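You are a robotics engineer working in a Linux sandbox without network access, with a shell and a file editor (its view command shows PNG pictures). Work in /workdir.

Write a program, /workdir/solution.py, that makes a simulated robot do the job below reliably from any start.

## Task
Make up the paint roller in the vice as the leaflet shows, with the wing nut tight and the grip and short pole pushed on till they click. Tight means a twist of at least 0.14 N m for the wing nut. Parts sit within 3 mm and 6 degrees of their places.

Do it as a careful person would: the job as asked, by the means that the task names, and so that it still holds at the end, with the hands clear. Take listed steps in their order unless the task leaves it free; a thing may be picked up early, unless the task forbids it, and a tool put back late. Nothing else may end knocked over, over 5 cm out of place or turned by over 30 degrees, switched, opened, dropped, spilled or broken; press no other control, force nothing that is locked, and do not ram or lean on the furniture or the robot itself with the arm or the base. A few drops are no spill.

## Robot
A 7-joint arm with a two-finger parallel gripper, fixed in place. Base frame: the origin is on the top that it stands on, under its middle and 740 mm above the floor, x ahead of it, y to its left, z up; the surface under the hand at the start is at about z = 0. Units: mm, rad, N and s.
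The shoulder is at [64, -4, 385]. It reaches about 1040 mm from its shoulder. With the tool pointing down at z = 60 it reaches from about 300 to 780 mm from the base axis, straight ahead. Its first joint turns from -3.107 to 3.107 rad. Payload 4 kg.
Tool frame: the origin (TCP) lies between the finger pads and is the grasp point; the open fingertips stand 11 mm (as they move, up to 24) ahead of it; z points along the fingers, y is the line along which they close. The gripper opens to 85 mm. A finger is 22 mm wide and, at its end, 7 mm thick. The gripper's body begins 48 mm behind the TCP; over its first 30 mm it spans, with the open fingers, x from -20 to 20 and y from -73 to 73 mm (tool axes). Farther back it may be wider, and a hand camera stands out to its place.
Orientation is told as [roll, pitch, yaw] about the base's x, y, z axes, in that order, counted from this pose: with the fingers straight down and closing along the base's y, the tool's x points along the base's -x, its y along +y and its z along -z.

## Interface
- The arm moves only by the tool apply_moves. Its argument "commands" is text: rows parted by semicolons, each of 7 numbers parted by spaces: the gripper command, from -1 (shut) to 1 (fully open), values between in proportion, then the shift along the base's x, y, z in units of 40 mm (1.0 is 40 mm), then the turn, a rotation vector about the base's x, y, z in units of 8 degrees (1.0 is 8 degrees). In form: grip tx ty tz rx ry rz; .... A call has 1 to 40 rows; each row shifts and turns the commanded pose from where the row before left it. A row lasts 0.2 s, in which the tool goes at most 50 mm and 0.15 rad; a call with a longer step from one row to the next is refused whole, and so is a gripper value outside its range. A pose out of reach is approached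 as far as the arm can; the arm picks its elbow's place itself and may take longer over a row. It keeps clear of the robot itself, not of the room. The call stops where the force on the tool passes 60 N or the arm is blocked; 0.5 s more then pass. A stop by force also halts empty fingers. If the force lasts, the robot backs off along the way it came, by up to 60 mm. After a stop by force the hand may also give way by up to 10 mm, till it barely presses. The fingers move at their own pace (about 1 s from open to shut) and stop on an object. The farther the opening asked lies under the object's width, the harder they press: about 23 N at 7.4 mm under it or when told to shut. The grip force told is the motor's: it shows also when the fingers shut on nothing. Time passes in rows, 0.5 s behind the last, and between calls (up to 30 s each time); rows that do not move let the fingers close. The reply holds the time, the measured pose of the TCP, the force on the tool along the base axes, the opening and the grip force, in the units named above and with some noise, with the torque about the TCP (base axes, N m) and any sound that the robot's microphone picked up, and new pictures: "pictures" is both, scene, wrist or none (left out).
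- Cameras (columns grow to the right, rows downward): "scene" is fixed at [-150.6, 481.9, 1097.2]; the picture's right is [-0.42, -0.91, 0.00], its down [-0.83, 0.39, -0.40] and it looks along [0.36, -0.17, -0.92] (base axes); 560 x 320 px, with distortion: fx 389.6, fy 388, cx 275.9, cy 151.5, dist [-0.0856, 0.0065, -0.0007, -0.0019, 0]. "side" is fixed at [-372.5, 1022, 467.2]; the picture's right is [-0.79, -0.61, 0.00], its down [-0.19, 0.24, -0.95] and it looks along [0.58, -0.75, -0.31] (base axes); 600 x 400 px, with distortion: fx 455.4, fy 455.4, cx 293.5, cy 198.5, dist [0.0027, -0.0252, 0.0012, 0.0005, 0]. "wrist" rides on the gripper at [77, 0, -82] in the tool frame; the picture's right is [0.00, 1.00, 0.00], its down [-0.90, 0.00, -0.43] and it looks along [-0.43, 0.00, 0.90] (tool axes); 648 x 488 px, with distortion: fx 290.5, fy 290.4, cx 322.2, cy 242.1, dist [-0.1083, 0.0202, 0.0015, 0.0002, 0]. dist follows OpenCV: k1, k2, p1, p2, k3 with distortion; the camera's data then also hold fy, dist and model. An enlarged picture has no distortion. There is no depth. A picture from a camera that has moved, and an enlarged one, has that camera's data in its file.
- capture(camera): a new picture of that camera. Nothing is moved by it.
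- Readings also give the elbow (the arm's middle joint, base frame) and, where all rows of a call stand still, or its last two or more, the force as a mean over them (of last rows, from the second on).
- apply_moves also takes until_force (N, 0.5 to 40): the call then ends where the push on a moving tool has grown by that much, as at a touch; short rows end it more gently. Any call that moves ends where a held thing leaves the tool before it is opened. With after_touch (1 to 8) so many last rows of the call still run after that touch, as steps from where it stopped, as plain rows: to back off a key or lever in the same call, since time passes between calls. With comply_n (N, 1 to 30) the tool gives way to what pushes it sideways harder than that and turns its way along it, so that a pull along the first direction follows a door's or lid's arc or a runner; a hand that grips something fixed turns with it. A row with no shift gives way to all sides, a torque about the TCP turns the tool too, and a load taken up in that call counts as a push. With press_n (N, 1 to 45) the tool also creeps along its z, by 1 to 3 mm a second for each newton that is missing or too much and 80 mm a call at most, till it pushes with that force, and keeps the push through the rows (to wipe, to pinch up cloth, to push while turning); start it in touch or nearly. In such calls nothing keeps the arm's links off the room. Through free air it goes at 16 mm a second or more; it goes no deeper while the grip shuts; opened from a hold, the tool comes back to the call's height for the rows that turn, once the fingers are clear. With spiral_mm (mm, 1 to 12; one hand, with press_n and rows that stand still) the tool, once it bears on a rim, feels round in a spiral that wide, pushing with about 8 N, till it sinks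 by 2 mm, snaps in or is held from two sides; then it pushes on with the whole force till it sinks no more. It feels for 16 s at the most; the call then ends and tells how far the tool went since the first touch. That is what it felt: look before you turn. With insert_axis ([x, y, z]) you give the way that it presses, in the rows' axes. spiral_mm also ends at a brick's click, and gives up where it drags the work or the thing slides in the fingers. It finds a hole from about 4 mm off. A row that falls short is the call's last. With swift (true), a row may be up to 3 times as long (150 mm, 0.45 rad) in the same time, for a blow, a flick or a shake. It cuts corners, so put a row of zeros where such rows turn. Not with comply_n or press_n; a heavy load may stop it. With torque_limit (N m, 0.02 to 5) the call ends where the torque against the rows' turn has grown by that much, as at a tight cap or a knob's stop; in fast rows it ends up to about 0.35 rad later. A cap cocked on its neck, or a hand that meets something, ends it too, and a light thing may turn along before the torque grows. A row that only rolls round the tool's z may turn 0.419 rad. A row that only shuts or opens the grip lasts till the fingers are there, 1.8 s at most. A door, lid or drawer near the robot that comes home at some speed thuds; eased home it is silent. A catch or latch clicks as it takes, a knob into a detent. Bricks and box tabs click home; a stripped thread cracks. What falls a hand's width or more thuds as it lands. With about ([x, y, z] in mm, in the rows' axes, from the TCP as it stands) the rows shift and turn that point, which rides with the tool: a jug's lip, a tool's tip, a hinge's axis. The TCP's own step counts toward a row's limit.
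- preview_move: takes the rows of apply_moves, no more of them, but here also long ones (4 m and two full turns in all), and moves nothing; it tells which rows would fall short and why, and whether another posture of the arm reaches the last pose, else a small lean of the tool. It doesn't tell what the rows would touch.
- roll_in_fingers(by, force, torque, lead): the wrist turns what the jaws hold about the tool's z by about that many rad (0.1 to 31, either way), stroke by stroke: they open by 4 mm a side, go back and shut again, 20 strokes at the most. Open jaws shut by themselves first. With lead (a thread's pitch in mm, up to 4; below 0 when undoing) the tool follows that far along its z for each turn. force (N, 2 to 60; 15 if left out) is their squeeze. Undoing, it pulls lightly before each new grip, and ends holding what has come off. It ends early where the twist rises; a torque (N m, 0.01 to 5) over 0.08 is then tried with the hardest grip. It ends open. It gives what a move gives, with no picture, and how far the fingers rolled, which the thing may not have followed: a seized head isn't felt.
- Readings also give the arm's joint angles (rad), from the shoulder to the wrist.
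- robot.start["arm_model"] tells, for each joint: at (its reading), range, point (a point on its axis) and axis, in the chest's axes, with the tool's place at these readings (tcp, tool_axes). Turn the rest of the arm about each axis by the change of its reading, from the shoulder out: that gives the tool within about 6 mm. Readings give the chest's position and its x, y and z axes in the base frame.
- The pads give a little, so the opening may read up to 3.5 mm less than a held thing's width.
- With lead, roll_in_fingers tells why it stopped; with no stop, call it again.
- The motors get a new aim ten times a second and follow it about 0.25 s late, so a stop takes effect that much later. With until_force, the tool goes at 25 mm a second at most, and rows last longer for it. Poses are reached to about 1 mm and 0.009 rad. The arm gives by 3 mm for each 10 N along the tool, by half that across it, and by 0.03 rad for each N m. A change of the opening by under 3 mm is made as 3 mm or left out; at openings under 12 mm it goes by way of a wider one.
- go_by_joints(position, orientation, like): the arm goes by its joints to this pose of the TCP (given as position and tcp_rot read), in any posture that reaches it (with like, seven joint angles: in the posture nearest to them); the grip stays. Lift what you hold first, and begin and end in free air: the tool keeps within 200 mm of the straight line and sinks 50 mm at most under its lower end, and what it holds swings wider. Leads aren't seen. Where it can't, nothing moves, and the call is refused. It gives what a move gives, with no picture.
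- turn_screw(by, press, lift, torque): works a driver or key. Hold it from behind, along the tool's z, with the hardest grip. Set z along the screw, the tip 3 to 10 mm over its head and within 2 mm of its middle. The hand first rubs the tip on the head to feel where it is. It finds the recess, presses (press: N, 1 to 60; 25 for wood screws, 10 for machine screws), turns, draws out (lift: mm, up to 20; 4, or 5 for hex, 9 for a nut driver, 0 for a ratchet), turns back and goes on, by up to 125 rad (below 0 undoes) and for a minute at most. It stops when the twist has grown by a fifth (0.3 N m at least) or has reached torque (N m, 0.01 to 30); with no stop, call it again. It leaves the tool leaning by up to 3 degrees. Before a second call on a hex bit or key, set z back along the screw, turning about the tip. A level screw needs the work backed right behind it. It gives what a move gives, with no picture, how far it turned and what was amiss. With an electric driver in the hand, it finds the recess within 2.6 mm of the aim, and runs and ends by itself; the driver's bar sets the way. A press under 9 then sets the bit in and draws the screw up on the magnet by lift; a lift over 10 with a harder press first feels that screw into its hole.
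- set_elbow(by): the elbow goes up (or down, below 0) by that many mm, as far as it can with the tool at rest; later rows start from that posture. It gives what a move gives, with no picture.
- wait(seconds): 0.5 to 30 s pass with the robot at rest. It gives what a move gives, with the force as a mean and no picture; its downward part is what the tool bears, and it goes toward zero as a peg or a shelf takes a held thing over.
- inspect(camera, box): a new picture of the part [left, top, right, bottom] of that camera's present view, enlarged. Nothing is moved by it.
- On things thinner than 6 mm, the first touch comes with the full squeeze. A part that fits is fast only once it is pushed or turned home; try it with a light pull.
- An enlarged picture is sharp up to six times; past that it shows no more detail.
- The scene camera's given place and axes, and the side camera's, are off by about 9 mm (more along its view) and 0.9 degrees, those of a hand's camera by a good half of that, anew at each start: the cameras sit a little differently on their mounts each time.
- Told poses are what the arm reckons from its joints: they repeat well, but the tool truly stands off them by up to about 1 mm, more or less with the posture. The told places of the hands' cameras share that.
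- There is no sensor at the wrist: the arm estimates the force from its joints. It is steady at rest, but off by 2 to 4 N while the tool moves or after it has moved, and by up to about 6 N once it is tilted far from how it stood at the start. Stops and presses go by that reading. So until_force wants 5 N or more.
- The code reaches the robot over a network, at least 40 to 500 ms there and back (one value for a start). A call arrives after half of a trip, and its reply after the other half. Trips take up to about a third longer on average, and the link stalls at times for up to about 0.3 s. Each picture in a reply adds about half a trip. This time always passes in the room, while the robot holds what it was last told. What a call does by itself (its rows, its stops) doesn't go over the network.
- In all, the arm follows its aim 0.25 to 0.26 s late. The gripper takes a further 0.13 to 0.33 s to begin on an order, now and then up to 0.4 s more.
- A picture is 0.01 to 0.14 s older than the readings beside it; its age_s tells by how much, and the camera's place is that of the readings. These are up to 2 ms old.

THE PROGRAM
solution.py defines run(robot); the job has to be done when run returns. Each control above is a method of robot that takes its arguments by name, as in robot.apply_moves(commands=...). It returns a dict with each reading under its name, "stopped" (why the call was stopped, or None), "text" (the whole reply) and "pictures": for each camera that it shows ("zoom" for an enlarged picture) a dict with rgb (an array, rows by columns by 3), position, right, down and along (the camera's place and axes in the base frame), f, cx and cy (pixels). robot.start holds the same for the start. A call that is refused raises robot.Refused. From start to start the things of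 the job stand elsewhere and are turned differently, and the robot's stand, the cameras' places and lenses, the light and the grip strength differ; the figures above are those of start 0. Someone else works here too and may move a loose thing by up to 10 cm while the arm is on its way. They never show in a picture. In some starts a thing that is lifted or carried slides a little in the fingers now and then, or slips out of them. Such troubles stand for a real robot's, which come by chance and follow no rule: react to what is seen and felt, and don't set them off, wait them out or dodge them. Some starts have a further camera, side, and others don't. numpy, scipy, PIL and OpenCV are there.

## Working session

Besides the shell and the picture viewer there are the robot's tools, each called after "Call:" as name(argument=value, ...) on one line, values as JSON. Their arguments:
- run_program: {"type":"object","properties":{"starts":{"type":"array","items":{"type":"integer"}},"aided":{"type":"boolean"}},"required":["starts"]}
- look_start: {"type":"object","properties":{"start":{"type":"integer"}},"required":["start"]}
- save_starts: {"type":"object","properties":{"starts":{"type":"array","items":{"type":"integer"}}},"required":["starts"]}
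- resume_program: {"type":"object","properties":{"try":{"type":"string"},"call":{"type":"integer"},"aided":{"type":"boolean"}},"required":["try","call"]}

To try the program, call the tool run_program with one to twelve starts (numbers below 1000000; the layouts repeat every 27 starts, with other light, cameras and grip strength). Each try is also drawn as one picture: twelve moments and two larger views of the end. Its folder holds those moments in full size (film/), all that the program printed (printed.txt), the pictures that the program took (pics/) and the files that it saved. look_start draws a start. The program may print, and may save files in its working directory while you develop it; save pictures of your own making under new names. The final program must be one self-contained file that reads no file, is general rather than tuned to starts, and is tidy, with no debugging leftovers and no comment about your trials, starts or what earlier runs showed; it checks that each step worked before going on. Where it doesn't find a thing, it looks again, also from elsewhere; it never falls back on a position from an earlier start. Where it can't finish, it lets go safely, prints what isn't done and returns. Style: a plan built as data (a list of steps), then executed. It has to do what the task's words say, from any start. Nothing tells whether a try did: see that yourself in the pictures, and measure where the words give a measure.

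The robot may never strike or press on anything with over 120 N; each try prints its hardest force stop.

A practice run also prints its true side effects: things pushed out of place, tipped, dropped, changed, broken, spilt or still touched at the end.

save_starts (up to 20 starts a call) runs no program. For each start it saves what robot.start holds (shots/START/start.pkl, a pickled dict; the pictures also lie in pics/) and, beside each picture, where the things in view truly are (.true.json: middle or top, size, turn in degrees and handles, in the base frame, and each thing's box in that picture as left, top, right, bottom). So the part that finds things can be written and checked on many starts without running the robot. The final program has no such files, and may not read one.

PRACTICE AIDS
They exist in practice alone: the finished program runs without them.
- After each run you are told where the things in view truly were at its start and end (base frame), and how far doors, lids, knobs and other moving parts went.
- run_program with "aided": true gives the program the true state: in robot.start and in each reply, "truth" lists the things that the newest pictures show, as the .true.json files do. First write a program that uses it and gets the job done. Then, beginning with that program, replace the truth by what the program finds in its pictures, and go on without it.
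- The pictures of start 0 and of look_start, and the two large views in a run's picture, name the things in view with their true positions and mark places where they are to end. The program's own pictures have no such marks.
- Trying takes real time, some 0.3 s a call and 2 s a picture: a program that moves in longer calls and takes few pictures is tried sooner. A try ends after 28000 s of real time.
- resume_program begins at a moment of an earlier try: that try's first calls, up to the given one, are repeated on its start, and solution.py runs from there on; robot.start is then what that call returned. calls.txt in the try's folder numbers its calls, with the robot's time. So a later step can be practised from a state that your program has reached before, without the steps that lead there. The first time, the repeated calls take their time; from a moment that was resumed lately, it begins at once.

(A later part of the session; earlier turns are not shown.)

View /workdir/pics/s47.png

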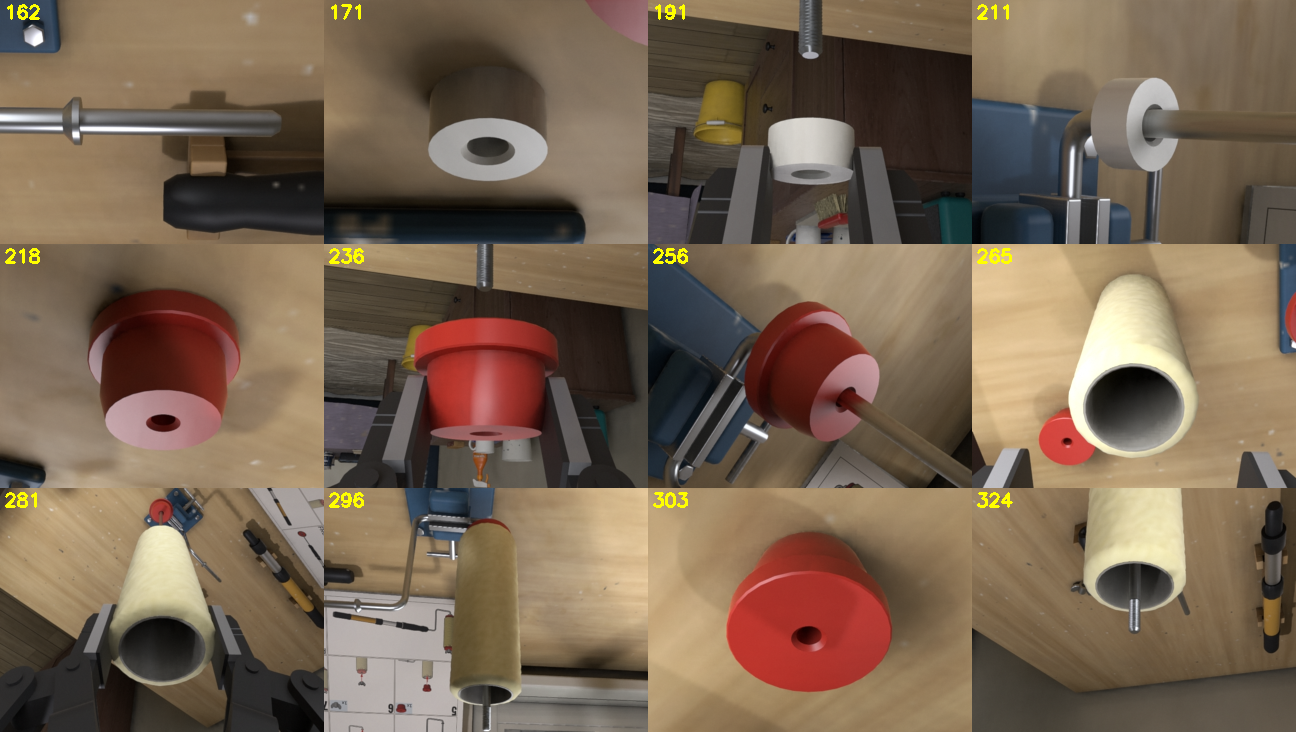

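Call:
run_program(starts=[540,541,542,544,545,546,547,548,549,551,552,553])

```text
start 540: the program ran to its end; ended at 2288 s after 941 calls; force stops 0; side effects: none; picture: runs/053_start540/film.png
truly, at the start (base frame, mm): spacer bush middle [139.0, 374.0, 5.0], turned 126.0 degrees; roller hub middle [117.0, 487.0, 14.0], turned 20.0 degrees; fleece sleeve middle [263.0, 502.0, 75.0], turned 23.0 degrees; roller hub middle [146.0, 638.0, 14.0], turned 127.0 degrees; wing nut middle [358.0, 379.0, 7.0], turned -168.0 degrees; roller grip middle [151.0, 258.0, 30.0], turned -177.0 degrees; short click pole middle [356.0, 105.0, 30.0], turned -180.0 degrees
truly, at the end (base frame, mm): spacer bush middle [260.0, 450.0, 60.0], turned -16.0 degrees; roller hub middle [259.0, 450.0, 79.0], turned -157.0 degrees; fleece sleeve middle [259.0, 450.0, 148.0], turned 4.0 degrees; roller hub middle [260.0, 450.0, 217.0], turned -85.0 degrees; wing nut middle [260.0, 450.0, 243.0], turned -164.0 degrees; roller grip middle [260.0, 279.0, 148.0], turned 179.0 degrees; short click pole middle [260.0, 72.0, 148.0], turned 180.0 degrees
truly, parts that move: right window turns from 0 (shut) to 40 (open) degrees: 0 at the start, 0 to 0 on the way, 0 at the end
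Trouble, trying to put the spacer on the axle: the fingers did not shut on the spacer.
Trouble, trying to put the lower hub on the axle: a move ended early: stopped in row 7: the held thing left the tool; the commanded pose is now the measured one.
Trouble, trying to put the upper hub in the sleeve: a move ended early: the held thing left the tool; the commanded pose is now the measured one.
The roller is made up.

start 541: the program ran to its end; ended at 1505 s after 660 calls; force stops 0; side effects: none; picture: runs/053_start541/film.png
truly, at the start (base frame, mm): 
truly, at the end (base frame, mm): spacer bush middle [431.0, 7.0, 60.0], turned -173.0 degrees; roller hub middle [432.0, 8.0, 79.0], turned -135.0 degrees; fleece sleeve middle [432.0, 8.0, 148.0], turned 167.0 degrees; roller hub middle [431.0, 8.0, 217.0], turned -164.0 degrees; wing nut middle [431.0, 7.0, 243.0], turned 30.0 degrees; roller grip middle [552.0, -114.0, 148.0], turned -137.0 degrees; short click pole middle [699.0, -260.0, 148.0], turned -136.0 degrees
The roller is made up.

start 542: the program ran to its end; ended at 1387 s after 637 calls; force stops 0; side effects: none; picture: runs/053_start542/film.png
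truly, at the start (base frame, mm): spacer bush middle [68.0, 421.0, 5.0], turned 136.0 degrees; roller hub middle [191.0, 515.0, 14.0], turned 88.0 degrees; fleece sleeve middle [413.0, 606.0, 75.0], turned 39.0 degrees; roller hub middle [214.0, 709.0, 14.0], turned 71.0 degrees; wing nut middle [273.0, 630.0, 7.0], turned 129.0 degrees; roller grip middle [201.0, 308.0, 30.0], turned -177.0 degrees; short click pole middle [406.0, 155.0, 30.0], turned -180.0 degrees
truly, at the end (base frame, mm): spacer bush middle [310.0, 501.0, 60.0], turned -169.0 degrees; roller hub middle [310.0, 501.0, 79.0], turned 103.0 degrees; fleece sleeve middle [309.0, 501.0, 148.0], turned -11.0 degrees; roller hub middle [310.0, 501.0, 217.0], turned -100.0 degrees; wing nut middle [310.0, 500.0, 243.0], turned -150.0 degrees; roller grip middle [310.0, 329.0, 148.0], turned 179.0 degrees; short click pole middle [310.0, 122.0, 148.0], turned 179.0 degrees
truly, parts that move: right window turns from 0 (shut) to 40 (open) degrees: 0 at the start, 0 to 0 on the way, 0 at the end
The roller is made up.

start 544: the program ran to its end; ended at 2362 s after 993 calls; force stops 0; side effects: none; picture: runs/053_start544/film.png
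truly, at the start (base frame, mm): spacer bush middle [417.0, 269.0, 5.0], turned -98.0 degrees; roller hub middle [181.0, -19.0, 14.0], turned -46.0 degrees; fleece sleeve middle [362.0, 166.0, 75.0], turned -68.0 degrees; roller hub middle [189.0, 148.0, 14.0], turned 98.0 degrees; wing nut middle [511.0, 63.0, 7.0], turned -93.0 degrees; roller grip middle [419.0, -136.0, 30.0], turned -132.0 degrees; short click pole middle [672.0, -98.0, 30.0], turned -135.0 degrees; leaflet middle [680.0, 109.0, 133.0], turned -46.0 degrees
truly, at the end (base frame, mm): spacer bush middle [361.0, 77.0, 60.0], turned 161.0 degrees; roller hub middle [361.0, 77.0, 79.0], turned -90.0 degrees; fleece sleeve middle [361.0, 77.0, 148.0], turned -23.0 degrees; roller hub middle [361.0, 77.0, 217.0], turned -2.0 degrees; wing nut middle [361.0, 78.0, 243.0], turned -165.0 degrees; roller grip middle [481.0, -43.0, 148.0], turned -135.0 degrees; short click pole middle [628.0, -189.0, 148.0], turned -136.0 degrees
Trouble, trying to put the lower hub on the axle: the fingers did not shut on the lower hub.
Trouble, trying to push the grip on till it clicks: a move ended early: the held thing left the tool; the commanded pose is now the measured one.
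Trouble, trying to push the grip on till it clicks: a move ended early: stopped in row 4: the held thing left the tool; the commanded pose is now the measured one.
Trouble, trying to push the grip on till it clicks: a move ended early: stopped in row 7: the held thing left the tool; the commanded pose is now the measured one.
The roller is made up.

start 545: the program ran to its end; ended at 1380 s after 632 calls; force stops 0; side effects: none; picture: runs/053_start545/film.png
truly, at the start (base frame, mm): spacer bush middle [351.0, 547.0, 5.0], turned 132.0 degrees; roller hub middle [399.0, 479.0, 14.0], turned -67.0 degrees; fleece sleeve middle [226.0, 458.0, 75.0], turned -96.0 degrees; roller hub middle [298.0, 628.0, 14.0], turned 73.0 degrees; wing nut middle [298.0, 519.0, 7.0], turned -88.0 degrees; roller grip middle [201.0, 208.0, 30.0], turned -177.0 degrees; short click pole middle [406.0, 55.0, 30.0], turned -180.0 degrees; leaflet middle [562.0, 288.0, 133.0], turned -90.0 degrees
truly, at the end (base frame, mm): spacer bush middle [310.0, 401.0, 60.0], turned -150.0 degrees; roller hub middle [310.0, 400.0, 79.0], turned 39.0 degrees; fleece sleeve middle [311.0, 400.0, 148.0], turned 37.0 degrees; roller hub middle [310.0, 400.0, 217.0], turned -166.0 degrees; wing nut middle [310.0, 400.0, 243.0], turned -149.0 degrees; roller grip middle [310.0, 229.0, 148.0], turned 0.0 degrees; short click pole middle [310.0, 22.0, 148.0], turned 179.0 degrees
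The roller is made up.

start 546: the program ran to its end; ended at 1395 s after 673 calls; force stops 0; side effects: none; picture: runs/053_start546/film.png
truly, at the start (base frame, mm): spacer bush middle [34.0, 506.0, 5.0], turned 17.0 degrees; roller hub middle [132.0, 688.0, 14.0], turned -65.0 degrees; fleece sleeve middle [356.0, 687.0, 75.0], turned -123.0 degrees; roller hub middle [146.0, 606.0, 14.0], turned 118.0 degrees; wing nut middle [124.0, 536.0, 7.0], turned 21.0 degrees; roller grip middle [101.0, 308.0, 30.0], turned -177.0 degrees; short click pole middle [306.0, 155.0, 30.0], turned 180.0 degrees; leaflet middle [440.0, 327.0, 133.0], turned -90.0 degrees
truly, at the end (base frame, mm): spacer bush middle [210.0, 500.0, 60.0], turned 67.0 degrees; roller hub middle [210.0, 501.0, 79.0], turned -170.0 degrees; fleece sleeve middle [210.0, 501.0, 148.0], turned 70.0 degrees; roller hub middle [210.0, 500.0, 217.0], turned -61.0 degrees; wing nut middle [210.0, 500.0, 243.0], turned -165.0 degrees; roller grip middle [210.0, 329.0, 148.0], turned 179.0 degrees; short click pole middle [210.0, 122.0, 148.0], turned 180.0 degrees; leaflet middle [440.0, 327.0, 133.0], turned -90.0 degrees
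truly, parts that move: right window turns from 0 (shut) to 40 (open) degrees: 0 at the start, 0 to 0 on the way, 0 at the end
The roller is made up.

start 547: the program ran to its end; ended at 1404 s after 667 calls; force stops 0; side effects: none; picture: runs/053_start547/film.png
truly, at the start (base frame, mm): spacer bush middle [185.0, 374.0, 5.0], turned 160.0 degrees; roller hub middle [504.0, 634.0, 14.0], turned 91.0 degrees; fleece sleeve middle [406.0, 405.0, 75.0], turned 97.0 degrees; roller hub middle [403.0, 555.0, 14.0], turned 116.0 degrees; wing nut middle [304.0, 621.0, 7.0], turned 126.0 degrees; roller grip middle [201.0, 208.0, 30.0], turned -177.0 degrees; short click pole middle [406.0, 55.0, 30.0], turned -180.0 degrees; leaflet middle [564.0, 234.0, 133.0], turned -91.0 degrees
truly, at the end (base frame, mm): spacer bush middle [310.0, 400.0, 60.0], turned -176.0 degrees; roller hub middle [310.0, 400.0, 79.0], turned -63.0 degrees; fleece sleeve middle [310.0, 400.0, 148.0], turned -118.0 degrees; roller hub middle [310.0, 400.0, 217.0], turned -119.0 degrees; wing nut middle [310.0, 400.0, 243.0], turned -150.0 degrees; roller grip middle [310.0, 229.0, 148.0], turned 1.0 degrees; short click pole middle [310.0, 22.0, 147.0], turned 179.0 degrees
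The roller is made up.

start 548: the program ran to its end; ended at 1396 s after 654 calls; force stops 0; side effects: none; picture: runs/053_start548/film.png
truly, at the start (base frame, mm): spacer bush middle [464.0, 668.0, 5.0], turned 72.0 degrees; roller hub middle [235.0, 570.0, 14.0], turned -63.0 degrees; fleece sleeve middle [408.0, 401.0, 75.0], turned -168.0 degrees; roller hub middle [312.0, 646.0, 14.0], turned 116.0 degrees; wing nut middle [65.0, 478.0, 7.0], turned -162.0 degrees; roller grip middle [201.0, 308.0, 30.0], turned -177.0 degrees; short click pole middle [406.0, 155.0, 30.0], turned -180.0 degrees; leaflet middle [559.0, 330.0, 133.0], turned -90.0 degrees
truly, at the end (base frame, mm): spacer bush middle [310.0, 500.0, 60.0], turned 4.0 degrees; roller hub middle [310.0, 500.0, 79.0], turned -112.0 degrees; fleece sleeve middle [311.0, 501.0, 148.0], turned -113.0 degrees; roller hub middle [310.0, 500.0, 217.0], turned 150.0 degrees; wing nut middle [310.0, 500.0, 243.0], turned -151.0 degrees; roller grip middle [310.0, 329.0, 148.0], turned 179.0 degrees; short click pole middle [310.0, 122.0, 148.0], turned 179.0 degrees
The roller is made up.

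start 549: the program ran to its end; ended at 1514 s after 729 calls; force stops 0; side effects: none; picture: runs/053_start549/film.png
truly, at the start (base frame, mm): spacer bush middle [440.0, 277.0, 5.0], turned 83.0 degrees; roller hub middle [314.0, 296.0, 14.0], turned -137.0 degrees; fleece sleeve middle [406.0, 98.0, 75.0], turned 160.0 degrees; roller hub middle [249.0, 378.0, 14.0], turned 122.0 degrees; wing nut middle [278.0, 501.0, 7.0], turned 83.0 degrees; roller grip middle [201.0, 8.0, 30.0], turned -177.0 degrees; short click pole middle [406.0, -145.0, 30.0], turned -180.0 degrees; leaflet middle [559.0, 21.0, 133.0], turned -88.0 degrees
truly, at the end (base frame, mm): spacer bush middle [310.0, 201.0, 60.0], turned 107.0 degrees; roller hub middle [310.0, 200.0, 79.0], turned -142.0 degrees; fleece sleeve middle [310.0, 200.0, 148.0], turned 2.0 degrees; roller hub middle [309.0, 200.0, 217.0], turned 126.0 degrees; wing nut middle [310.0, 200.0, 243.0], turned -165.0 degrees; roller grip middle [310.0, 29.0, 148.0], turned 0.0 degrees; short click pole middle [310.0, -178.0, 148.0], turned 179.0 degrees
truly, parts that move: right window turns from 0 (shut) to 40 (open) degrees: 0 at the start, 0 to 0 on the way, 0 at the end
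The roller is made up.

start 551: the program ran to its end; ended at 1827 s after 735 calls; force stops 0; side effects: none; picture: runs/053_start551/film.png
truly, at the start (base frame, mm): 
truly, at the end (base frame, mm): spacer bush middle [310.0, 451.0, 60.0], turned -168.0 degrees; roller hub middle [309.0, 451.0, 79.0], turned 106.0 degrees; fleece sleeve middle [309.0, 450.0, 148.0], turned 132.0 degrees; roller hub middle [310.0, 451.0, 217.0], turned 72.0 degrees; wing nut middle [310.0, 450.0, 243.0], turned -150.0 degrees; roller grip middle [310.0, 279.0, 148.0], turned 179.0 degrees; short click pole middle [310.0, 72.0, 148.0], turned 179.0 degrees; leaflet middle [546.0, 322.0, 133.0], turned -87.0 degrees
Trouble, trying to put the sleeve on the lower hub: a move ended early: stopped in row 7: the held thing left the tool; the commanded pose is now the measured one.
The roller is made up.

start 552: the program ran to its end; ended at 1762 s after 748 calls; force stops 0; side effects: none; picture: runs/053_start552/film.png
truly, at the start (base frame, mm): 
truly, at the end (base frame, mm): spacer bush middle [260.0, 399.0, 60.0], turned 82.0 degrees; roller hub middle [260.0, 400.0, 79.0], turned 135.0 degrees; fleece sleeve middle [260.0, 400.0, 148.0], turned -172.0 degrees; roller hub middle [260.0, 400.0, 217.0], turned -102.0 degrees; wing nut middle [260.0, 400.0, 243.0], turned -165.0 degrees; roller grip middle [260.0, 229.0, 148.0], turned 0.0 degrees; short click pole middle [260.0, 22.0, 148.0], turned 180.0 degrees
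Trouble, trying to put the upper hub in the sleeve: a move ended early: the held thing left the tool; the commanded pose is now the measured one.
The roller is made up.

start 553: the program ran to its end; ended at 1892 s after 808 calls; force stops 0; side effects: none; picture: runs/053_start553/film.png
truly, at the start (base frame, mm): spacer bush middle [228.0, 439.0, 5.0], turned -32.0 degrees; roller hub middle [212.0, 367.0, 14.0], turned -63.0 degrees; fleece sleeve middle [432.0, 640.0, 75.0], turned 63.0 degrees; roller hub middle [271.0, 593.0, 14.0], turned 130.0 degrees; wing nut middle [339.0, 525.0, 7.0], turned -80.0 degrees; roller grip middle [201.0, 208.0, 30.0], turned -177.0 degrees; short click pole middle [406.0, 55.0, 30.0], turned -180.0 degrees; leaflet middle [554.0, 290.0, 133.0], turned -89.0 degrees
truly, at the end (base frame, mm): spacer bush middle [309.0, 400.0, 60.0], turned -67.0 degrees; roller hub middle [310.0, 400.0, 79.0], turned -146.0 degrees; fleece sleeve middle [311.0, 400.0, 148.0], turned 150.0 degrees; roller hub middle [310.0, 400.0, 217.0], turned 15.0 degrees; wing nut middle [310.0, 400.0, 243.0], turned -105.0 degrees; roller grip middle [310.0, 229.0, 148.0], turned 0.0 degrees; short click pole middle [310.0, 22.0, 148.0], turned 179.0 degrees
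Trouble, trying to put the wing nut on the axle: the wing nut is no longer where it was seen.
Trouble, trying to put the wing nut on the axle: the wing nut cannot be mounted as it is held.
Trouble, trying to put the wing nut on the axle: the wing nut is no longer where it was seen.
The roller is made up.
```

```bash
cd /workdir; cmp solution.py dev/final_052.py && echo "final in place"; cat runs/05[23]_*/printed.txt | sed 's/.*[a-z]: a move ended early.*held thing left.*/slip-out/; s/.*did not shut.*/missed grasp/; s/.*no longer where.*/not where seen/; s/.*cannot be mounted.*/held wrong/' | sort | uniq -c; grep -l "held thing left" runs/05[23]_*/printed.txt | wc -l
```

```text
final in place
     24 The roller is made up.
      2 held wrong
      5 missed grasp
      3 not where seen
      9 slip-out
6
```

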